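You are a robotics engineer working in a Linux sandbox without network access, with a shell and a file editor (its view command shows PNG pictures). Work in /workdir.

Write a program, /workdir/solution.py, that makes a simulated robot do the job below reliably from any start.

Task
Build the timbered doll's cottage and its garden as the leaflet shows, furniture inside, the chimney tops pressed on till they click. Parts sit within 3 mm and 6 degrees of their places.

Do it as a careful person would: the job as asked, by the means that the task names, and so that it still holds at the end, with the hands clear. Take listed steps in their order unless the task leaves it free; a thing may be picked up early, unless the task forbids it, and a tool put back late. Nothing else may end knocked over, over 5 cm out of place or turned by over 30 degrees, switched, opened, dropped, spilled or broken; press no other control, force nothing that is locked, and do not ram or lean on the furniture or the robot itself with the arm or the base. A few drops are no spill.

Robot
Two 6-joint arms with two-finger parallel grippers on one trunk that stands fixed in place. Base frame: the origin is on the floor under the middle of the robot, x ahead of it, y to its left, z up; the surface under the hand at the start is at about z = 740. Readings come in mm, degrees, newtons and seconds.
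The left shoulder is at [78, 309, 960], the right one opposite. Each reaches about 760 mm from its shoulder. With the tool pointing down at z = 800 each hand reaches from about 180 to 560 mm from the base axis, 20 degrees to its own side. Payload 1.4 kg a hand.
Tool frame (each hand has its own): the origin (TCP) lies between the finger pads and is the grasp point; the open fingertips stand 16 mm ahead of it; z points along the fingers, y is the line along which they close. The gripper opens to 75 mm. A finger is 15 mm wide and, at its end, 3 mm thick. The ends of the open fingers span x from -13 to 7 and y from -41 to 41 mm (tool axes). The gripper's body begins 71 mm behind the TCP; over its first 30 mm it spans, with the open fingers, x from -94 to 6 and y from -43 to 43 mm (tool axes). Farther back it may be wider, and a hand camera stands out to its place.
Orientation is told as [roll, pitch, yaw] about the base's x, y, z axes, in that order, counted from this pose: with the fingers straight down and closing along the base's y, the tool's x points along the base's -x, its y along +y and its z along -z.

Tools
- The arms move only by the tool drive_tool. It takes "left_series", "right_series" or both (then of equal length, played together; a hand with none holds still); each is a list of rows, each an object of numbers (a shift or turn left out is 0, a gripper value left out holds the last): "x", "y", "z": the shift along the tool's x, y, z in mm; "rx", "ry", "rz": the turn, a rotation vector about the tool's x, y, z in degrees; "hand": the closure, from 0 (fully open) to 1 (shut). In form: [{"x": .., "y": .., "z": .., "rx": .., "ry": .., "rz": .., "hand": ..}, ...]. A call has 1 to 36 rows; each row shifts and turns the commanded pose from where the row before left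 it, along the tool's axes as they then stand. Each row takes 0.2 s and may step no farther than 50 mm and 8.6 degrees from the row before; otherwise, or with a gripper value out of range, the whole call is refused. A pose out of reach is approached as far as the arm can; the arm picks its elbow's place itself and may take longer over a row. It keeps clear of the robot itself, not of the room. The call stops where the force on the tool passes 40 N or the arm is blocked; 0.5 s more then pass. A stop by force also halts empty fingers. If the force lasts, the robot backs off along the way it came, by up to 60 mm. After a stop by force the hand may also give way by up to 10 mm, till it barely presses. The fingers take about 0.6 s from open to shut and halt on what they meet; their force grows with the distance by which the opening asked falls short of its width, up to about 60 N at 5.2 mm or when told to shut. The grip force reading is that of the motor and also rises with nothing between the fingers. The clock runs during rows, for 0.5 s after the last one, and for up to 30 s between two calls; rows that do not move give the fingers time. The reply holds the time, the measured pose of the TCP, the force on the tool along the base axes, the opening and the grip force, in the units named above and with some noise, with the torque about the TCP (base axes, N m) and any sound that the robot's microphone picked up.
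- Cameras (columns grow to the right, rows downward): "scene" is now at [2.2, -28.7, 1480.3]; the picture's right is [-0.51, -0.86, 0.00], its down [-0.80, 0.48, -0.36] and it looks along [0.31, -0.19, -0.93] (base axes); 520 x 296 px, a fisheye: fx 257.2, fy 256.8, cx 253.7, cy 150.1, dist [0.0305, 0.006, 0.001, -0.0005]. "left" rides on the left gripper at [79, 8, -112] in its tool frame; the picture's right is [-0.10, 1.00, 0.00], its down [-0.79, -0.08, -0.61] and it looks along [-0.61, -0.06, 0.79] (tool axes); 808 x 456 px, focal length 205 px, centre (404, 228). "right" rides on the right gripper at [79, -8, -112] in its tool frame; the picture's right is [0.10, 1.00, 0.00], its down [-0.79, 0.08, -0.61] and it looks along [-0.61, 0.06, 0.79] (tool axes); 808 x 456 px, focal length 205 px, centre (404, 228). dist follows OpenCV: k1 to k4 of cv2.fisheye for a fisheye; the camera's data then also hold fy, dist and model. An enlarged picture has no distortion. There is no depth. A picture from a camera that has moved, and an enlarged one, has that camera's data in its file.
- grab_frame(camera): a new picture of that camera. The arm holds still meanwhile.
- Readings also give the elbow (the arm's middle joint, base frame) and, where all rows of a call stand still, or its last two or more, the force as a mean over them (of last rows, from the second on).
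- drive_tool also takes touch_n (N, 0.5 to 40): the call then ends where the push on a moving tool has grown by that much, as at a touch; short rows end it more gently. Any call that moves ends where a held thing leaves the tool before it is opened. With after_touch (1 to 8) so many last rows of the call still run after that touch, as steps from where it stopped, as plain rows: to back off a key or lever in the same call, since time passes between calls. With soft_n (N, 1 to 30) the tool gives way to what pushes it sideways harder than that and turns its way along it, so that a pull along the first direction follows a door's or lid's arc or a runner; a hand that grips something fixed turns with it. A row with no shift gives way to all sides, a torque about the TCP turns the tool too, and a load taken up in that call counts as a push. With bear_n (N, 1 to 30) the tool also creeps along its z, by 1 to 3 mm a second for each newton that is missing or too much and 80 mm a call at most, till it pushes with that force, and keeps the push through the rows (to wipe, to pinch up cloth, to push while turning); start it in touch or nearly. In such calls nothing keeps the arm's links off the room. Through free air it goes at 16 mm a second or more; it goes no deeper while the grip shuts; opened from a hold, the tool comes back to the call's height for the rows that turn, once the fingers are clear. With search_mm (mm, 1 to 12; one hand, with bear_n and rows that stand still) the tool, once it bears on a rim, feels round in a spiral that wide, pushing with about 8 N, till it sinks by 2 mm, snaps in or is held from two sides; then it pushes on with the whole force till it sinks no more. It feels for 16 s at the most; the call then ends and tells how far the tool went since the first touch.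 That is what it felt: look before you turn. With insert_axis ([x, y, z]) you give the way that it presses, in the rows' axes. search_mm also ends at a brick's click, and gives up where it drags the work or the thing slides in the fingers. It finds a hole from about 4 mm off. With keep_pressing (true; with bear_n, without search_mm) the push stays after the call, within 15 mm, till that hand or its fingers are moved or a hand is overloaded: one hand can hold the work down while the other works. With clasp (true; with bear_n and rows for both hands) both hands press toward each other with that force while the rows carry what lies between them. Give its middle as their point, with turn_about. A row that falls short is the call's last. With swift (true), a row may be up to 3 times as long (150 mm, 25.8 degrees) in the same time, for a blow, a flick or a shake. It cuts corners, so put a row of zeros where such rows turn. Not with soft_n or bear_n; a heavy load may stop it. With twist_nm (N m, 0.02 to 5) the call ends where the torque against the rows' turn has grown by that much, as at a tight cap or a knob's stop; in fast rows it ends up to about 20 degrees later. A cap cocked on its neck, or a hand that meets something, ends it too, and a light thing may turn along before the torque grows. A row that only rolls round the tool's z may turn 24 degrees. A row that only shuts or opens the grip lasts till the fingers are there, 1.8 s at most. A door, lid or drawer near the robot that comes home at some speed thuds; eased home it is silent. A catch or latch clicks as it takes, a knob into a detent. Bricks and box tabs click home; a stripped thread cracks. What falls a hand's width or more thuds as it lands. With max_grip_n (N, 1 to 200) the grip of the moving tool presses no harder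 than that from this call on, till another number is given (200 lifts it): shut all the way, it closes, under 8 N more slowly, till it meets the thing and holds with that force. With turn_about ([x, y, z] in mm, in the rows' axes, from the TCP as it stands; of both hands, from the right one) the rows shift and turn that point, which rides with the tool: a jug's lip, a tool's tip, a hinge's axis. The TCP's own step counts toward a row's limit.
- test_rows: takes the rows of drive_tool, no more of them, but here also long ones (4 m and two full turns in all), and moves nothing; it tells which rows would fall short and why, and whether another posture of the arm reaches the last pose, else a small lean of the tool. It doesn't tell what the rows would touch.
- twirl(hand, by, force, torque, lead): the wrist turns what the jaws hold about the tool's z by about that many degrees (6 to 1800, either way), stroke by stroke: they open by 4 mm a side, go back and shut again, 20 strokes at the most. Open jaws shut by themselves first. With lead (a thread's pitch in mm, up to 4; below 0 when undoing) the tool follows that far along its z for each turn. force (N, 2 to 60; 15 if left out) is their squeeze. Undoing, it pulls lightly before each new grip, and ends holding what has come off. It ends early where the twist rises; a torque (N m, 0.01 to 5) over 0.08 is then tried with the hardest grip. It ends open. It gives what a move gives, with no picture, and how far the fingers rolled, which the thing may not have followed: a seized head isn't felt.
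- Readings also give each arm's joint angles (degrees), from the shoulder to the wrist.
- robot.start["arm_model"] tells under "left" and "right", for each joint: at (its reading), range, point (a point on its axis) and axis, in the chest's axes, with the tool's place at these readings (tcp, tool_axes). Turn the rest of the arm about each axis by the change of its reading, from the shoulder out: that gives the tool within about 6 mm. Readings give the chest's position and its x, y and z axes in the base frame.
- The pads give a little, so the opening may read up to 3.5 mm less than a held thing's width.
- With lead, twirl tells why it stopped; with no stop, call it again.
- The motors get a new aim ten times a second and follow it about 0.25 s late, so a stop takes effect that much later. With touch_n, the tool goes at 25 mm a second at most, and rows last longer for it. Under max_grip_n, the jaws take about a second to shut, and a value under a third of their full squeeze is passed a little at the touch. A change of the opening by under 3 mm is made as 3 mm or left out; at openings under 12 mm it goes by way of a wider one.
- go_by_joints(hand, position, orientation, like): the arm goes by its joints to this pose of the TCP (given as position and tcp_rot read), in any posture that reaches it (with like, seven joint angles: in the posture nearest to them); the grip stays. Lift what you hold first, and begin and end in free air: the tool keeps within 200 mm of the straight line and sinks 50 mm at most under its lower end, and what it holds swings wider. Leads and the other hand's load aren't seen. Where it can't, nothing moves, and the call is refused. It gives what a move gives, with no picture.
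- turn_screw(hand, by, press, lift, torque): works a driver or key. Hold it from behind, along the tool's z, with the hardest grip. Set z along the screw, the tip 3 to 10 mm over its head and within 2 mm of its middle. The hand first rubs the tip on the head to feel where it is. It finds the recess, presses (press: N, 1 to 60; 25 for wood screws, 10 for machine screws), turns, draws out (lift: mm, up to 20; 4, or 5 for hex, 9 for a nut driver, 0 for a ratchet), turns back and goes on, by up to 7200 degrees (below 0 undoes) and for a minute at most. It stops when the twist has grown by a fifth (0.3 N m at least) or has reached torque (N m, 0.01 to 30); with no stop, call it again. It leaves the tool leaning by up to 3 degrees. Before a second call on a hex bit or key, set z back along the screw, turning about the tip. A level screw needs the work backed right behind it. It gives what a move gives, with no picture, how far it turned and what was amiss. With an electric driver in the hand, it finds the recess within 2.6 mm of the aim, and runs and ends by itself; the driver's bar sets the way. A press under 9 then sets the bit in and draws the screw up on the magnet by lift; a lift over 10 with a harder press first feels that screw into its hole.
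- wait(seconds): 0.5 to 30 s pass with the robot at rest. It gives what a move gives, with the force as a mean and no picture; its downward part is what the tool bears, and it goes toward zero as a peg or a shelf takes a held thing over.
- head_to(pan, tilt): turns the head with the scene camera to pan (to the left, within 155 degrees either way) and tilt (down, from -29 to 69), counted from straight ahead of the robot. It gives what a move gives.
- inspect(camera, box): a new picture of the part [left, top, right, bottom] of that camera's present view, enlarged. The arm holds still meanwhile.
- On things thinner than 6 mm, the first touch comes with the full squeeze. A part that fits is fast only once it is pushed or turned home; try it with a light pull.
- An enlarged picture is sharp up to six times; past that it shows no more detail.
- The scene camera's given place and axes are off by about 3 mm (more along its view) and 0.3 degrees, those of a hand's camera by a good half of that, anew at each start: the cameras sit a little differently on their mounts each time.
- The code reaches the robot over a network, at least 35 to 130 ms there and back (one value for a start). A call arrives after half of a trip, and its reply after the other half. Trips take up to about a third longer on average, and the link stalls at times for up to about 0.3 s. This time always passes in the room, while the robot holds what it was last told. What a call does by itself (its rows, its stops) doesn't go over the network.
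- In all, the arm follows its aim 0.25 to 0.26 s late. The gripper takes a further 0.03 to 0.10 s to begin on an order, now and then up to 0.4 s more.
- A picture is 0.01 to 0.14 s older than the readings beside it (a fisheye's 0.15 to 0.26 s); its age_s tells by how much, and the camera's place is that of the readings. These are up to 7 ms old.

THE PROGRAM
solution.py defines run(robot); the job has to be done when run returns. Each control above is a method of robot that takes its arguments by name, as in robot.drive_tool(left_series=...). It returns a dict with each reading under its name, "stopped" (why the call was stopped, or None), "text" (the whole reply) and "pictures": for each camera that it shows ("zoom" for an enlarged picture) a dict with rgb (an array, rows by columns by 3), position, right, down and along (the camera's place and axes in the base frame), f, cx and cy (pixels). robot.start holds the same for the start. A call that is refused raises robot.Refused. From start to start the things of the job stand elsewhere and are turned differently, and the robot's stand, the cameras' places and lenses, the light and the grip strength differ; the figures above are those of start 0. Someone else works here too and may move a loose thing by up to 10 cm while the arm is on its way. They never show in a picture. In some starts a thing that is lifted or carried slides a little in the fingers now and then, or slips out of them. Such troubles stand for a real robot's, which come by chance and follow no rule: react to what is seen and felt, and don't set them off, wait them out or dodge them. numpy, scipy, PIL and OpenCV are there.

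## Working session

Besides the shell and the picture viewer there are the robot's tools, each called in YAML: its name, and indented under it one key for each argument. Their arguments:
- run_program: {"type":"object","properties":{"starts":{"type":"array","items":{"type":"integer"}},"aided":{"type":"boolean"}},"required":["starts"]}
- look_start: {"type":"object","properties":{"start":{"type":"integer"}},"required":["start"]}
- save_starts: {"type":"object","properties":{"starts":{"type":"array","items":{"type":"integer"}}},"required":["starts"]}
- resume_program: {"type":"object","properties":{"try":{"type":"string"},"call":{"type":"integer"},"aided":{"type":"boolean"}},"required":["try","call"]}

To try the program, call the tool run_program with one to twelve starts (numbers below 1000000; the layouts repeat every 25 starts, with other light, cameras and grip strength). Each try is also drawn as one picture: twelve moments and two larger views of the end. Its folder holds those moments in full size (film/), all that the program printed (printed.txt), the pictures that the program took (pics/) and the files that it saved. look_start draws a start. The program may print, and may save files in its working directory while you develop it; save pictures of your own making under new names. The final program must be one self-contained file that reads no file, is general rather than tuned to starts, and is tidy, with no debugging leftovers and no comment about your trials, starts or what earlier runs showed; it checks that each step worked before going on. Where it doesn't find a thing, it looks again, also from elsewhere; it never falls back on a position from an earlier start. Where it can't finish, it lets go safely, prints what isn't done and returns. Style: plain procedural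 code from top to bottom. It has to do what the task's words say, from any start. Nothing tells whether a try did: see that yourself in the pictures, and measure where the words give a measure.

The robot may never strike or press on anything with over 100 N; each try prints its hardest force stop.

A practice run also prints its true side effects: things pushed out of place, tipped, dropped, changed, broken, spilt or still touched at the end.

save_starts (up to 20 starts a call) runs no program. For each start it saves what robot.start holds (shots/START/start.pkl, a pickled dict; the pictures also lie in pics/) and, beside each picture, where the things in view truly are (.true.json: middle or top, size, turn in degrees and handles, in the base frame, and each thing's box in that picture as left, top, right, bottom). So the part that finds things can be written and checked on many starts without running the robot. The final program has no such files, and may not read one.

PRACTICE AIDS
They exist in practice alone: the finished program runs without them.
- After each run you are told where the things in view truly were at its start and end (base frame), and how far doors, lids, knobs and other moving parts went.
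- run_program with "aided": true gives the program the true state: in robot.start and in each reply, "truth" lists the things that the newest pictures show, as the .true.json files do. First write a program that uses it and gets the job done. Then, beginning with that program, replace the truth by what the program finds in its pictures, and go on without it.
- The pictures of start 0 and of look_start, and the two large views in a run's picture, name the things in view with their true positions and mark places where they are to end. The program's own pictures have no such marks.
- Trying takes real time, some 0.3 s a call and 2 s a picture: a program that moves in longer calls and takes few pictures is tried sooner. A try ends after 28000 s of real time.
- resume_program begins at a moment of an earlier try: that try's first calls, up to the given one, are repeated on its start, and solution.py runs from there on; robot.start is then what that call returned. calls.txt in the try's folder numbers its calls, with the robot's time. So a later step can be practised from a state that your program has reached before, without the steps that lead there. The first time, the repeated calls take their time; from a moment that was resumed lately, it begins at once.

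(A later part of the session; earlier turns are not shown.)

resume_program:
  try: "runs/052_start25"
  call: 253

```text
start 25: the program ran to its end; ended at 750 s after 141 calls; force stops 0; side effects: none; picture: runs/053_start25/film.png
truly, at the start (base frame, mm): long wall panel middle [628.0, 152.0, 778.0], turned -90.0 degrees; red door panel middle [576.0, 240.0, 778.0], turned -90.0 degrees; side wall panel middle [524.0, 120.0, 778.0], turned -90.0 degrees; window panel middle [524.0, 240.0, 778.0], turned -90.0 degrees; side wall panel middle [576.0, 120.0, 778.0], turned -90.0 degrees; window panel middle [472.0, 102.0, 778.0], turned -90.0 degrees; brick fireplace middle [514.0, 304.0, 772.0], turned -99.0 degrees; stair flight middle [404.0, 327.0, 764.0], turned 161.0 degrees; loft floor middle [392.0, 155.0, 763.0], turned -90.0 degrees; gable panel middle [468.0, -295.0, 774.0], turned -90.0 degrees; gable panel middle [520.0, -295.0, 774.0], turned -90.0 degrees; attic cot middle [332.0, -411.0, 755.0], turned -20.0 degrees; slate roof middle [600.0, -330.0, 788.0], turned -90.0 degrees; chimney stack middle [390.0, -439.0, 764.0], turned 139.0 degrees; picket fence middle [438.0, -25.0, 763.0], turned -90.0 degrees; picket fence middle [438.0, -135.0, 763.0], turned -90.0 degrees
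truly, at the end (base frame, mm): long wall panel middle [632.0, -82.0, 792.0], turned -91.0 degrees; red door panel middle [576.0, 240.0, 778.0], turned -90.0 degrees; side wall panel middle [524.0, 120.0, 778.0], turned -90.0 degrees; window panel middle [524.0, 240.0, 778.0], turned -90.0 degrees; side wall panel middle [576.0, 120.0, 778.0], turned -90.0 degrees; window panel middle [472.0, 102.0, 778.0], turned -90.0 degrees; brick fireplace middle [591.0, -123.0, 786.0], turned 89.0 degrees; stair flight middle [608.0, -53.0, 787.0], turned -91.0 degrees; loft floor middle [392.0, 155.0, 763.0], turned -90.0 degrees; gable panel middle [468.0, -295.0, 774.0], turned -90.0 degrees; gable panel middle [520.0, -295.0, 774.0], turned -90.0 degrees; attic cot middle [331.0, -411.0, 755.0], turned -20.0 degrees; slate roof middle [600.0, -330.0, 788.0], turned -90.0 degrees; chimney stack middle [390.0, -439.0, 764.0], turned 139.0 degrees; picket fence middle [438.0, -25.0, 763.0], turned -90.0 degrees; picket fence middle [438.0, -135.0, 763.0], turned -90.0 degrees
```

```bash
cd /workdir; wc -l src/*; cat runs/053_start25/log.txt | head -150
```

```text
   171 src/a_geom.py
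   256 src/b_kit.py
   236 src/c_see.py
   186 src/d_arm.py
   148 src/e_plan.py
   383 src/e_route.py
   170 src/f_move.py
   184 src/g_look.py
   407 src/h_find.py
   468 src/i_work.py
   130 src/y_run.py
  2739 total
 253 resumed /workdir/runs/052_start25/job253.pkl
 253 long wall take left w4.0 tilt 52 lean 18 skew 0 total 45.1 at [ 34. 232.   0.] then hand 
 258    last look 0.79 [0.09 0.22 0.09] [-0.21  0.06 -0.  ]
 260    close_on [ 1.96 -1.77  1.57] [ 0.03 -0.28 -0.08]
 261    close_on [ 0.43 -1.68  2.59] [-0.08 -0.34 -0.29]
 262    close_on [-0.5  -0.5   1.05] [-0.09  0.08 -0.11]
 263    grip 5.0 4.0 8.9
 264    swayed 1 [-0.02  0.12  1.38] 5.0
 265    swayed 1.5 [-0.56  0.04  2.2 ] 4.9
 266    swayed 2 [-0.49  0.51  2.56] 4.9
 267    swayed 2.5 [-0.57  0.4   3.77] 4.8
 268    swayed 3 [-1.11  0.34  4.9 ] 4.8
 269    swayed 3 [-2.04 -0.42  9.73] 4.5
 270    swayed 3.5 [ 4.97 -4.68 24.04] 3.2
 272    tightened 2.7 59.4
 272 long wall hand  
 272 SAVED held clock 533 real 28 cpu 7
 280    held 0.74 ['0.90', '0.89'] [ 0.32  0.16 -2.61] [1.67 0.56 0.71] sd [0.2  0.61 0.53]
 282    close_on [-0.33 -1.13 -0.82] [-0.43 -0.28 -0.31]
 283    close_on [ 0.21 -1.04 -2.01] [-0.34 -0.04 -0.41]
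 284    close_on [ 0.72 -0.75  0.84] [-0.35 -0.1   0.03]
 285    grip 2.9 4.0 60.0
 289 long wall goal  tilt 38 lean 24 cost 14.3 sunk 8
 289 SAVED held clock 571 real 49 cpu 9
 296    held 0.90 ['0.91', '0.86'] [-0.21  0.4   0.38] [ 0.17 -0.11  0.09] sd [0.24 0.4  0.26]
 297    hover 1.68 -1.13
 298    hover 1.08 -1.79
 299    hover 2.43 1.50
 300    hover 1.03 0.60
 301    hover 1.11 -0.35
 302    hover 0.81 -1.05
 304    held 0.90 ['0.91', '0.86'] [ 0.12 -0.37  0.01] [ 0.01  0.05 -0.11] sd [0.31 0.56 0.36]
 304    aligned 1.23 -1.05
 305    hover 1.23 -0.98
 306    hover 1.06 -2.22
 307    hover 1.24 0.72
 308    hover 1.43 0.47
 309    hover 1.05 -2.31
 310    hover 0.83 2.48
 312    held 0.90 ['0.92', '0.86'] [-0.    0.65  0.4 ] [ 0.04 -0.06  0.14] sd [0.25 0.43 0.28]
 312    aligned 0.31 2.85
 313    lowered to 8 errors 2.06 5.48 [-6.4  0.3  2.9]
 315    held 0.92 ['0.90', '0.86'] [ 0.4  -1.05  0.43] [ 0.07 -0.01 -0.15] sd [0.32 0.58 0.39]
 315    entered 1.47 6.00
 316    hover 0.68 -0.45
 317    hover 1.83 1.60
 318    hover 1.78 1.52
 319    hover 1.71 -1.18
 320    hover 0.33 -0.23
 322    held 0.90 ['0.90', '0.64'] [0.13 2.39 0.15] [-0.17  0.01  0.22] sd [0.3  0.53 0.34]
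 322    aligned 2.47 0.13
 323    hover 3.72 -2.45
 324    hover 3.08 -1.10
 325    hover 2.19 -0.01
 326    hover 2.05 0.75
 327    hover 0.18 -0.39
 329    held 0.91 ['0.90', '0.63'] [-0.32  0.31 -0.17] [ 0.02  0.08 -0.01] sd [0.32 0.59 0.38]
 329    aligned 0.47 -0.58
 330    lowered to 8 errors 0.64 6.49 [0.9 0.1 4. ]
 332    held 0.91 ['0.90', '0.76'] [ 0.51 -0.07 -0.17] [ 0.19 -0.05  0.26] sd [0.32 0.58 0.39]
 332    entered 1.20 6.54
 333    hover 1.48 3.85
 334    hover 1.93 1.18
 335    hover 2.30 2.03
 336    hover 2.54 0.86
 337    hover 1.79 -0.32
 338    hover 0.59 -0.71
 340    held 0.92 ['0.87', '0.77'] [ 1.14  0.31 -0.61] [-0.17 -0.04  0.21] sd [0.27 0.45 0.3 ]
 340    aligned 1.93 -1.27
 341    hover 0.73 -3.94
 342    hover 1.04 2.55
 343    hover 1.21 -0.79
 344    hover 1.09 -0.23
 345    hover 0.59 0.33
 347    held 0.92 ['0.86', '0.76'] [-0.12  0.35  0.09] [ 0.   -0.03  0.05] sd [0.28 0.48 0.31]
 347    aligned 0.91 0.43
 348    lowered to 8 errors 1.93 5.02 [-4.7 -0.7  1.6]
 350    held 0.92 ['0.88', '0.78'] [ 0.42 -1.27  0.51] [ 0.2  -0.   -0.05] sd [0.26 0.44 0.31]
 350    entered 1.22 5.76
 351    hover 1.01 0.35
 352    hover 0.49 1.40
 354    held 0.91 ['0.85', '0.75'] [-0.17  1.03  0.  ] [-0.16 -0.08  0.07] sd [0.26 0.45 0.3 ]
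 354    aligned 1.29 1.55
 355    hover 1.09 -0.35
 356    hover 1.00 -0.63
 357    hover 1.04 -0.98
 358    hover 0.54 -0.09
 360    held 0.91 ['0.86', '0.76'] [-0.4  0.7 -0.4] [0.04 0.06 0.07] sd [0.25 0.41 0.28]
 360    aligned 1.36 -0.53
 361    hover 1.59 -1.43
 362    hover 1.18 1.16
 363    hover 0.98 0.56
 364    hover 1.66 -0.57
 365    hover 1.24 -2.84
 366    hover 0.48 2.48
 368    held 0.92 ['0.85', '0.75'] [ 0.07 -0.71  0.25] [ 0.01  0.02 -0.05] sd [0.27 0.47 0.3 ]
 368    aligned 1.14 2.74
 369    lowered to 8 errors 1.16 5.63 [ 1.  -0.3  3.3]
 371    held 0.92 ['0.86', '0.77'] [ 0.08  0.59 -0.  ] [ 0.06 -0.01  0.1 ] sd [0.3  0.53 0.36]
 371    entered 1.21 5.70
 372    hover 1.76 -0.71
 373    hover 2.21 2.19
 374    hover 1.55 0.30
 375    hover 2.84 0.23
 376    hover 2.38 2.17
 377    hover 0.90 1.17
 379    held 0.92 ['0.87', '0.76'] [0.69 0.28 0.12] [-0.1  -0.04  0.1 ] sd [0.28 0.5  0.32]
 379    aligned 1.00 1.41
 380    lowered to 8 errors 1.34 4.52 [-1.4  0.   3.7]
 382    held 0.92 ['0.87', '0.78'] [-0.05  0.25 -0.16] [ 0.1   0.07 -0.  ] sd [0.27 0.46 0.31]
 382    entered 1.30 4.46
 388    nudged -1 found 0.90 (np.float64(0.38206310013645), np.float64(0.09404885262189559))
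 393    placed 0.91 off 0.38 angle 0.13 [-0.03  0.37 -0.1 ]
 394 SAVED long wall clock 750 real 201 cpu 46
 394 END cpu 46 real 201
```

```bash
cd /workdir; cat src/i_work.py
```

```text
# ---------------------------------------------------------------------------
# Taking, passing and fitting parts
# ---------------------------------------------------------------------------

FIRM, MILD, LIGHT = 200, 22, 8  # limits of the grip's force


def nearest_variant(kind, T, like):
    """The pose that puts a part where T does and is most like the pose like."""
    if not kind["turns"]:
        R = T[:3, :3].T @ like[:3, :3]
        return T @ flat_pose(0, 0, 0, np.degrees(np.arctan2(R[1, 0] - R[0, 1], R[0, 0] + R[1, 1])))
    return min(variants(kind, T), key=lambda variant: gap(variant, like)[1])


def foot_errors(kind, T, goal):
    """How far the corners of a part's underside are beside their places at the most, and how far above them."""
    points = kind["shape"]["points"]
    foot = box_corners(points[points[:, 2] < 3].min(0), points[points[:, 2] < 3].max(0)) * [1, 1, 0] * bool(kind["turns"])
    errors = apply(T, foot) - apply(goal, foot)
    return np.linalg.norm(errors[:, :2], axis=1).max(), errors[:, 2].max()


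def opening_for(job, part, hand, tool, width):
    """How wide the fingers may be opened around a part without meeting anything, be it beneath them or beside them."""
    around = surroundings(job, hand, [part])
    rooms = {extra: np.array([clearance(around, finger_points(shifted(tool, up * Z), width + extra), 3) for up in (0, 2.5)])
             for extra in (12, 9, 6)}
    return next(width + extra for extra, room in rooms.items() if (room > rooms[6] - 0.3).all())


def holds(job, part):
    return job["arms"][part["hand"]]["width"] > max(part["width"] - 4.5, 0.6)


def note_held(job, part, hand, leg, tool):
    """Notes that a hand has shut on a part, having aimed for the pose tool."""
    slide = twist_between(np.eye(4), inverse(tool) @ tool_of(job["arms"][hand])) * [1, 0, 1, 0, 1, 0]
    job["arms"][hand]["held"] = part
    part.update({"hand": hand, "T": None, "in hand": inverse(leg["G"] @ nudged(np.eye(4), slide)), "width": leg["width"],
                 "pad": leg["pad"], "expected": leg["expected"], "likeness": 0.7})


def note_free(job, part, T):
    part.update({"seen at": part_pose(job, part)[:3, 3], "T": T, "examined": False})
    job["arms"][part["hand"]]["held"], part["hand"] = None, None


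def close_on(job, hand, tool, width, newtons=FIRM, slant=0):
    """Slides the open fingers over a part to the true pose tool, and shuts them; tells whether they hold it."""
    arm = job["arms"][hand]
    approach(job, hand, backed(tool, BACK_OFF + 6), backed(tool, 20))
    for tolerance in (1.2, 1.5, 1.8, 4):
        error = approach(job, hand, backed(tool, 16), tool)
        DEBUG("   close_on", error[:3], np.degrees(error[3:]))
        if "out of reach" in job["reply"]["text"] and np.linalg.norm(error[:3]) > 3:
            break
        if np.linalg.norm(error[:3]) < tolerance:
            set_opening(job, hand, 0, max_grip_n=newtons)
            DEBUG("   grip", arm["width"], width, job["reply"][hand + "_grasp_force"])
            return max(width - 4.5, 0.6) < arm["width"] < width + 2 + slant / 2
    return False


def lift(job, hand, rise, **options):
    """Raises the tool straight up, and then further from the shoulder."""
    arm, tool = job["arms"][hand], tool_of(job["arms"][hand])
    aims = aims_through(arm, line(tool, shifted(tool, rise * Z), 7)) if rise else [arm["aim"]]
    q = solve_joints(arm, aims[-1])[0]
    drive(job, hand, aims + eased(arm, q, q - [0, 3.5, 0, 0, 0, 0], 30), still=0, **options)


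def withdraw(job, hand, opening):
    """Opens the fingers and draws them back."""
    tool = tool_of(job["arms"][hand])
    set_opening(job, hand, opening)
    glide(job, hand, line(tool, shifted(backed(tool, BACK_OFF), 3 * Z), 7))


def grasp(job, part, leg):
    """Shuts a hand on a part, unless a last look shows that it does not lie as was thought; tells whether it is held."""
    hand, kind, thought = leg["hand"], KINDS[part["kind"]], part["T"]
    slant = abs(leg["lean"] + leg["skew"])
    opening = opening_for(job, part, hand, leg["tool"], leg["width"] + abs(leg["lean"]) / 3 + abs(leg["skew"]) / 2)
    part["tried"].append((hand, leg["tool"]))
    arrive(job, hand, backed(leg["tool"], BACK_OFF), opening)
    take_stock(job, hand, corners_of(kind, thought, 90), part)
    view, bodies = look(job, hand, corners_of(kind, thought, 8)), scenery(job, [part])
    T, _, found = fit_near(kind, [view], bodies, thought, spread((1.5, 1.5, 0.5), (1, 1, 2.5)))
    DEBUG("   last look %.2f" % found, twist_between(thought, T)[:3], np.degrees(twist_between(thought, T)[3:]))
    DEBUG_view(view, bodies, dict(part, T=T), "take")
    if not is_there(kind, T, [view], bodies, found) or gap(T, thought)[0] > 5 or gap(T, thought)[1] > 8:
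        part["doubted"] = not part["doubted"]
        if part["doubted"]:
            part["examined"] = False
            return False
        # It has just been found there again, so this camera is at fault.
        T = thought
    part.update({"T": T, "doubted": False})
    # Slanted pads would wrench a part that stands in a slot, so they hold it lightly till it is out.
    tool = T @ inverse(thought) @ leg["tool"]
    if not close_on(job, hand, tool, leg["width"], LIGHT if leg["lean"] else MILD if slant else FIRM, slant):
        part["examined"] = False
        withdraw(job, hand, opening)
        return False
    note_held(job, part, hand, leg, tool)
    return True


def work_loose(job, hand):
    """Pulls gently at a part that slanted pads may have wedged in its slot, and sways it; tells whether it has come out."""
    arm = job["arms"][hand]
    start, risen = tool_of(arm), 0
    across = unit(start[:3, 1] * [1, 1, 0])
    for sway in (1, 1.5, 2, 2.5, 3, 3, 3.5, 3.5, 4, 4):
        forces = [2.5 * Z + sway * np.sin(angle) * across for angle in np.linspace(0, 2 * np.pi, 13)[1:]]
        drive(job, hand, [aim_for(arm, shifted(start, risen * Z), force, -1) for force in forces], still=0)
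        risen = tool_of(arm)[2, 3] - start[2, 3]
        DEBUG("   swayed", sway, tool_of(arm)[:3, 3] - start[:3, 3], arm["width"])
        if risen > 14:
            return True
    return False


def take(job, part, leg):
    if not grasp(job, part, leg):
        return
    hand = leg["hand"]
    if not leg["lean"] and not leg["skew"]:
        lift(job, hand, rise_at(part, part_pose(job, part)))
    elif work_loose(job, hand):
        lift(job, hand, rise_at(part, part_pose(job, part)) - 14)
        set_opening(job, hand, 0, max_grip_n=FIRM)
        DEBUG("   tightened", job["arms"][hand]["width"], job["reply"][hand + "_grasp_force"])
    else:
        let_go(job, part)


def find_in_hand(job, part, views, bodies):
    """Where a part that has slid or turned between the pads may be now."""
    kind, tool, dice = KINDS[part["kind"]], tool_of(job["arms"][part["hand"]]), job["dice"]
    views = [weigh(view, bodies, 4) for view in views]

    def vary(trials, step):
        slide = dice.normal(0, step, (len(trials), 3))
        return jostled(kind, trials, np.c_[4 * slide[:, :2] @ tool[:3, [0, 2]].T, 0.2 * slide[:, 2:] * tool[:3, 1]])

    seeds = vary(np.tile(part_pose(job, part), (1500, 1, 1)), 2.5)
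    return climb(seeds, lambda trials: support_for(kind, trials, views)[0], vary)[0][0]


def is_pinched(job, part, T):
    """Whether a part at T would have anything between the pads."""
    x, y, z = apply(inverse(tool_of(job["arms"][part["hand"]])) @ T, KINDS[part["kind"]]["skin"]).T
    between = y[(np.abs(z) < 16) & (x < FINGER_FRONT) & (x > np.interp(z, *np.array(FINGER)[::-1, :2].T))]
    return len(between) > 0 and abs(between.max() + between.min()) < 5


def measure_held(job, part, hands, points=np.zeros((0, 3))):
    """Finds how a held part sits in the hand, from views that also take in points; returns the views."""
    kind, T = KINDS[part["kind"]], part_pose(job, part)
    if not holds(job, part):
        raise Mishap(f"the {part['kind']} has slipped out")
    views, bodies = [look(job, hand, np.r_[corners_of(kind, T), points]) for hand in hands], scenery(job, [part])
    seen, cov, found = fit_near(kind, views, bodies, T, spread(2, 2))
    if found < 0.8 * part["likeness"] or not is_there(kind, seen, views, bodies, found):
        wider = [look(job, hand, np.r_[corners_of(kind, T, 25), points]) for hand in hands]
        guess = fit_part(kind, wider, bodies, find_in_hand(job, part, wider, bodies), spread(2, 3), (14, 8, 5, 3))[0]
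        again = fit_part(kind, views, bodies, guess, spread(2, 2), (8, 5, 3, 2))
        DEBUG("   searched in hand %.2f -> %.2f" % (found, again[2]), gap(seen, again[0]))
        if again[2] > max(found + 0.1, 0.45) and is_pinched(job, part, again[0]) and is_there(kind, again[0], views, bodies, again[2]):
            seen, cov, found = again
    DEBUG("   held %.2f" % found, ["%.2f" % v["found"] for v in views], twist_between(T, seen)[:3], np.degrees(twist_between(T, seen)[3:]), "sd", np.sqrt(np.diag(cov))[:3])
    DEBUG_view(views, bodies, dict(part, T=seen), "held")
    if found < 0.3:
        raise Mishap(f"the {part['kind']} cannot be made out in the hand")
    part.update({"in hand": inverse(tool_of(job["arms"][part["hand"]])) @ seen, "likeness": found})
    return views


def let_go(job, part):
    hand = part["hand"]
    relax(job, hand)
    opening = opening_for(job, part, hand, tool_of(job["arms"][hand]), part["width"])
    note_free(job, part, part_pose(job, part))
    withdraw(job, hand, opening)


def stand_up(job, part, lean, hands):
    """Loosens the grip on a panel that leans in the mouths of its grooves, and nudges it upright so that it slides down."""
    hand, kind, T = part["hand"], KINDS[part["kind"]], part_pose(job, part)
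    tool, pad, goal = tool_of(job["arms"][hand]), apply(T, part["pad"]), nearest_variant(kind, part["goal"], T)
    wrist, slack = apply(tool, WRIST), 4 + 10 * np.tan(np.radians(abs(lean) + 8))
    axis = np.cross(pad - wrist, -unit(T[:3, 2] * [1, 1, 0]))
    relax(job, hand)
    note_free(job, part, T)
    set_opening(job, hand, part["width"] + 2 * slack)
    last = tool
    for further in (-1, 2, 5, 8):
        angle = np.degrees((part["pad"][2] * np.sin(np.radians(abs(lean))) + slack + further) / np.linalg.norm(axis))
        nudge = turned(tool, turn(axis, angle), wrist)
        glide(job, hand, line(last, nudge, 1.5), still=4)
        views, last = [look(job, watcher, corners_of(kind, goal, 8)) for watcher in hands], nudge
        seen, _, found = fit_part(kind, views, scenery(job, [part]), goal, spread(1, 1), (5, 3, 2))
        DEBUG("   nudged", further, "found %.2f" % found, gap(seen, goal))
        if found > 0.55 and gap(seen, goal)[0] < 2:
            break
    withdraw(job, hand, part["width"] + 2 * slack + 3)


def set_down(job, part, leg, blindly=False):
    """Puts a held part on the mat, to be taken anew."""
    hand = part["hand"]
    arm = job["arms"][hand]
    arrive(job, hand, shifted(leg["tool"], 18 * Z))
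    if not blindly:
        measure_held(job, part, [hand])
    tool = leg["T"] @ inverse(part["in hand"])
    if gap(tool, leg["tool"])[0] > 6 or gap(tool, leg["tool"])[1] > 8:
        return
    approach(job, hand, shifted(tool, 24 * Z), shifted(tool, 6 * Z))
    drive(job, hand, [aim_for(arm, T) for T in line(shifted(tool, 6 * Z), tool, 3)] + [aim_for(arm, tool, -2 * Z)])
    let_go(job, part)
    part["T"] = leg["T"]
    lift(job, hand, 0)


def hand_over(job, part, leg):
    """Passes a held part to the other hand."""
    giver, taker = part["hand"], other_hand(part["hand"])
    thought, width = part["in hand"], part["width"]
    park(job, taker)
    travel(job, giver, joints_for(job["arms"][giver], leg["T"] @ inverse(thought)))
    grip = leg["turn"] @ leg["G"]
    travel(job, taker, joints_for(job["arms"][taker], backed(part_pose(job, part) @ grip, STAND_OFF)), leg["width"] + 12)
    approach(job, taker, backed(part_pose(job, part) @ grip, STAND_OFF - 3), backed(part_pose(job, part) @ grip, 45), 0.9)
    measure_held(job, part, [taker, giver])
    if gap(thought, part["in hand"])[0] > 4 or gap(thought, part["in hand"])[1] > 6:
        return
    tool = part_pose(job, part) @ grip
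    if not close_on(job, taker, tool, leg["width"]):
        withdraw(job, taker, leg["width"] + 12)
        return
    job["arms"][giver]["held"] = None
    note_held(job, part, taker, leg, tool)
    withdraw(job, giver, width + 12)
    glide(job, giver, line(tool_of(job["arms"][giver]), backed(tool_of(job["arms"][giver]), 30), 15), still=0)
    park(job, giver)


def call_watcher(job, hand, part, points):
    """Brings the other hand's camera to see a part, by points, from another side than a hand's own; returns the hands that see.

    A turned part shows well enough from straight across, where the fingers hide less of it.
    """
    helper, arm = other_hand(hand), job["arms"][hand]
    own = unit(((tool_of(arm) @ arm["mount"])[:3, 3] - points.mean(0)) * [1, 1, not KINDS[part["kind"]]["turns"]])
    return [hand] + [helper] * go_to_view(job, helper, points, lambda sides: 4 * (sides @ own) ** 2 + 2.5 * sides[:, 2] ** 2, subject=part)


def measure_bearer(job, part, views):
    """Measures how the part sits that is to take this one."""
    bearer = bearer_of(job, part)
    if bearer:
        T, _, found = fit_near(KINDS[bearer["kind"]], views, scenery(job, [bearer]), bearer["T"], spread(0.8, 0.5))
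        DEBUG("   bearer %.2f" % found, twist_between(bearer["goal"], T)[:3], np.degrees(twist_between(bearer["goal"], T)[3:]))
        if found < 0.2 and bearer["kind"] == "chimney":
            bearer.update({"done": False, "examined": False})
            raise Mishap(f"the {bearer['kind']} is not in its place")
        bearer["T"] = T if found > 0.4 else bearer["T"]


def fit_in(job, part, leg):
    """Lowers a held part into its place, guided by the cameras, and lets it go."""
    hand, kind, depth = part["hand"], KINDS[part["kind"]], part["depth"]
    arm, lean = job["arms"][hand], turn(np.cross(leg["tool"][:3, 1], Z), leg["lean"])

    def place(sunk):
        goal = nearest_variant(kind, goal_of(job, part), leg["T"])
        return pose(goal[:3, 3] + (depth - sunk) * Z, lean @ goal[:3, :3])

    def tool(sunk):
        return place(sunk) @ inverse(part["in hand"])

    def measure():
        measure_bearer(job, part, measure_held(job, part, hands, mouth))

    def errors(sunk):
        return foot_errors(kind, part_pose(job, part), place(sunk))

    def lower(start, end, newtons):
        aims = [aim_for(arm, T) for T in line(tool(start), tool(end), 4)]
        drive(job, hand, aims + [aim_for(arm, tool(end), -Z * newtons * share) for share in (0.5, 1)])
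        DEBUG("   lowered to", end, "errors %.2f %.2f" % errors(end), arm["force"])

    planned, mouth = tool(0), corners_of(kind, place(0), 6) * [1, 1, 0] + (place(0)[2, 3] + 2) * Z
    part["tried"].append((hand, planned))
    arrive(job, hand, tool(-12))
    hands = call_watcher(job, hand, part, np.r_[mouth, corners_of(kind, place(-4), 0) if kind["turns"] else spots_on(kind, place(-12))])
    measure()
    if gap(planned, tool(0))[0] > 6 or gap(planned, tool(0))[1] > 7:
        return
    first, loose = min(leg["sunk"], 8), leg["lean"] or part["kind"] == "pot"
    for attempt in range(12):
        for rehearsal in range(6):
            approach(job, hand, tool(-4 - RUN_UP), tool(-4))
            DEBUG("   hover %.2f %.2f" % errors(-4))
            if errors(-4)[0] < 0.5 + 0.1 * rehearsal and abs(errors(-4)[1]) < 3:
                break
        measure()
        DEBUG("   aligned %.2f %.2f" % errors(-4))
        if errors(-4)[0] < 0.9 + 0.05 * attempt:
            lower(-4, first, 1 if leg["lean"] else 3)
            if part["kind"] != "pot":
                measure()
            DEBUG("   entered %.2f %.2f" % errors(first))
            if errors(first)[1] < (first - 2.5 if loose else 1.3 + 0.25 * (first - 3)):
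                break
    else:
        lift(job, hand, 15)
        raise Mishap(f"the {part['kind']} does not go in")
    if leg["sunk"] > first:
        lower(first, leg["sunk"], 3)
    if leg["lean"]:
        stand_up(job, part, leg["lean"], hands)
    else:
        let_go(job, part)
    check_placed(job, part, hands)
    lift(job, hand, 0)


def check_placed(job, part, hands):
    """Measures how a part that was let go sits, and marks it done if that is well."""
    kind, bodies, left_at = KINDS[part["kind"]], scenery(job, [part]), part["T"]
    goal = nearest_variant(kind, goal_of(job, part), left_at)
    part.update({"T": goal, "examined": False})
    views = [look(job, hand, np.r_[corners_of(kind, goal, 8), corners_of(kind, left_at, 8)]) for hand in hands]
    T, _, found = fit_near(kind, views, bodies, goal, spread(2, 2))
    if found < 0.6:
        fits = [fit_part(kind, views, bodies, guess, spread(2, 2), (14, 8, 5, 3, 2)) for guess in line(goal, left_at, 6)]
        T, _, found = max(fits + [(T, None, found + 0.05)], key=lambda result: result[2])
    DEBUG("   placed %.2f off %.2f angle %.2f" % (found, *gap(T, nearest_variant(kind, goal, T))), T[:3, 3] - part["goal"][:3, 3])
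    DEBUG_view(views, bodies, dict(part, T=T), "placed")
    if is_there(kind, T, views, bodies, found):
        part.update({"T": T, "examined": True})
        part["done"] = is_home(job, part)


def is_home(job, part):
    """Whether a part sits well in its place. A pot has to click first."""
    if part["T"] is None or part["kind"] == "pot" or not part["tried"]:
        return False
    off, angle = gap(part["T"], nearest_variant(KINDS[part["kind"]], goal_of(job, part), part["T"]))
    # The chimney and its pots will share the roof's error.
    return angle < 3.5 and off < (min(1.3 + 0.15 * len(part["tried"]), 2.2) if part["kind"] == "roof" else 2)


def needs_pressing(job, part):
    """Whether a part is a pot that stands on its peg."""
    if part["kind"] != "pot" or part["hand"] or part["T"] is None:
        return False
    beside, above = foot_errors(KINDS["pot"], part["T"], goal_of(job, part))
    return beside < 2.5 and above < 5 and part["T"][2, 2] > 0.97


def pressing_grip(job, part):
    """The way to take a standing pot in which the arm is stiffest against a push down, or None."""
    kind, grounds, options = KINDS[part["kind"]], widened(ground_of(job, [part])), []
    grips = grips_of(kind)
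    for hand, arm in job["arms"].items():
        for angle in range(0, 360, 15):
            # The fingers have to stay clear of the chimney's cap as the pot sinks.
            stance = stances(arm, grips, shifted(part["T"] @ flat_pose(0, 0, 0, angle), -4.5 * Z)[None], 25, grounds)
            stance["tool"] = pose(4.5 * Z) @ stance["tool"]
            cost = stance["cost"] + grips["cost"] + 2 * bad_luck(part, hand, stance["tool"])
            for k in np.argsort(cost)[:min(4, np.isfinite(cost).sum())]:
                give = gap(aim_for(arm, stance["tool"][k]), aim_for(arm, stance["tool"][k], -10 * Z))[0] / 10
                options.append((cost[k] + 2 * give, {**some_of(stance, k), **some_of(grips, k), "hand": hand, "expected": -np.inf}))
    options.sort(key=lambda option: option[0])
    DEBUG("pot press", [(round(c, 1), leg["hand"], round(angle_between(leg["tool"][:3, 2], -Z))) for c, leg in options[:4]])
    return next((leg for _, leg in options if arm_fits(job, part, leg["hand"], leg["tool"])), None)


def bear_down(job, hand, tool, newtons):
    """Pushes straight down at a true pose and steers against drift; returns the tool's error.

    What the joints give behind their motors shows as a sinking that the tool does not share.
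    Across the ridge, a chimney under load holds the tool in place by itself.
    """
    arm = job["arms"][hand]
    drive(job, hand, [aim_for(arm, tool, -Z * newtons)], still=0)
    give = twist_between(tool_of(arm), tool_of(arm, -Z * newtons))[:3]
    error = twist_between(tool_of(arm), tool)[:3]
    error -= np.clip(error[2] / give[2], 0, 1.3) * give
    arm["bias"][:2] += 0.7 * error[:2] * [newtons < 7, 1]
    DEBUG("   pressed", newtons, -error, "give", give, "bias", arm["bias"][:2], "F", arm["force"], job["clicks"])
    return error


def measure_stack(job, hands):
    """Measures the roof and the chimney; returns how far the chimney leans across the ridge, and both have slid along it."""
    roof, chimney = stack = [part for part in job["parts"] if part["kind"] in ("roof", "chimney")]
    views = [look(job, hand, np.r_[corners_of(KINDS["roof"], roof["T"], 20), np.zeros((1, 3))]) for hand in hands]
    for part in stack:
        T, _, found = fit_near(KINDS[part["kind"]], views, scenery(job, [part]), part["T"], spread((1, 2, 0.4), 0.5))
        DEBUG("   stack", part["kind"], "%.2f" % found, ["%.2f" % v["found"] for v in views], twist_between(part["goal"], T)[:3], np.degrees(twist_between(part["goal"], T)[3:]))
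        DEBUG_view(views, scenery(job, [part]), dict(part, T=T), "stack")
        part["T"] = T if found > 0.4 else part["T"]
    for pot in job["parts"]:
        if pot["clicked"] and not pot["hand"]:
            pot["T"] = goal_of(job, pot)
    return np.array([chimney["T"][0, 3] - roof["T"][0, 3], np.mean([part["T"][1, 3] - part["goal"][1, 3] for part in stack]), 0])


def press_on(job, part):
    """Presses a held pot down harder and harder till it clicks, and eases off again."""
    hand, clicks = part["hand"], job["clicks"]
    tool = tool_of(job["arms"][hand])
    try:
        for newtons in range(2, 30, 2):
            error = bear_down(job, hand, tool, newtons)
            if job["clicks"] > clicks or np.linalg.norm(error[:2]) > 6 or error[2] > 8:
                break
        for newtons in [*range(newtons - 3, 3, -3), 3, 2, 1]:
            bear_down(job, hand, tool, newtons)
    finally:
        part["clicked"] = job["clicks"] > clicks


def centre_stack(job, hand, hands):
    """With a pot in a hand's fingers, eases the chimney upright and the roof along its ridge into its place."""
    for _ in range(4):
        beside = measure_stack(job, hands)
        if np.abs(beside).max() < 1.1:
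            break
        tool = shifted(tool_of(job["arms"][hand]), -np.clip(beside, -4, 4))
        any(np.abs(bear_down(job, hand, tool, 2)[:2]).max() < 0.45 for _ in range(6))


def press_home(job, part):
    """Takes hold of a pot on its peg, makes it click, and sets right what that has shifted."""
    leg = pressing_grip(job, part)
    if leg is None:
        raise Mishap("no way to press on the pot")
    if not grasp(job, part, leg):
        return
    hand, helper = leg["hand"], other_hand(leg["hand"])
    arm, hands = job["arms"][hand], [hand]
    bias = arm["bias"].copy()
    DEBUG_save(job, "held")
    try:
        if not part["clicked"]:
            press_on(job, part)
        top = box_corners((-45, -85, ROOF_Z), (45, 85, CAP_Z))
        hands += [helper] * go_to_view(job, helper, top, lambda sides: 4 * sides[:, 1] ** 2 + 2 * sides[:, 2] ** 2)
        centre_stack(job, hand, hands)
    except Mishap as mishap:
        print(f"pressing the pot: {mishap}")
    arm["bias"] = bias
    let_go(job, part)
    beside = measure_stack(job, hands)
    if part["clicked"]:
        part.update({"examined": True, "done": np.abs(beside).max() < min(1.3 + 0.12 * len(part["tried"]), 2.5)})
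    else:
        check_placed(job, part, hands)
    lift(job, hand, 0)
```

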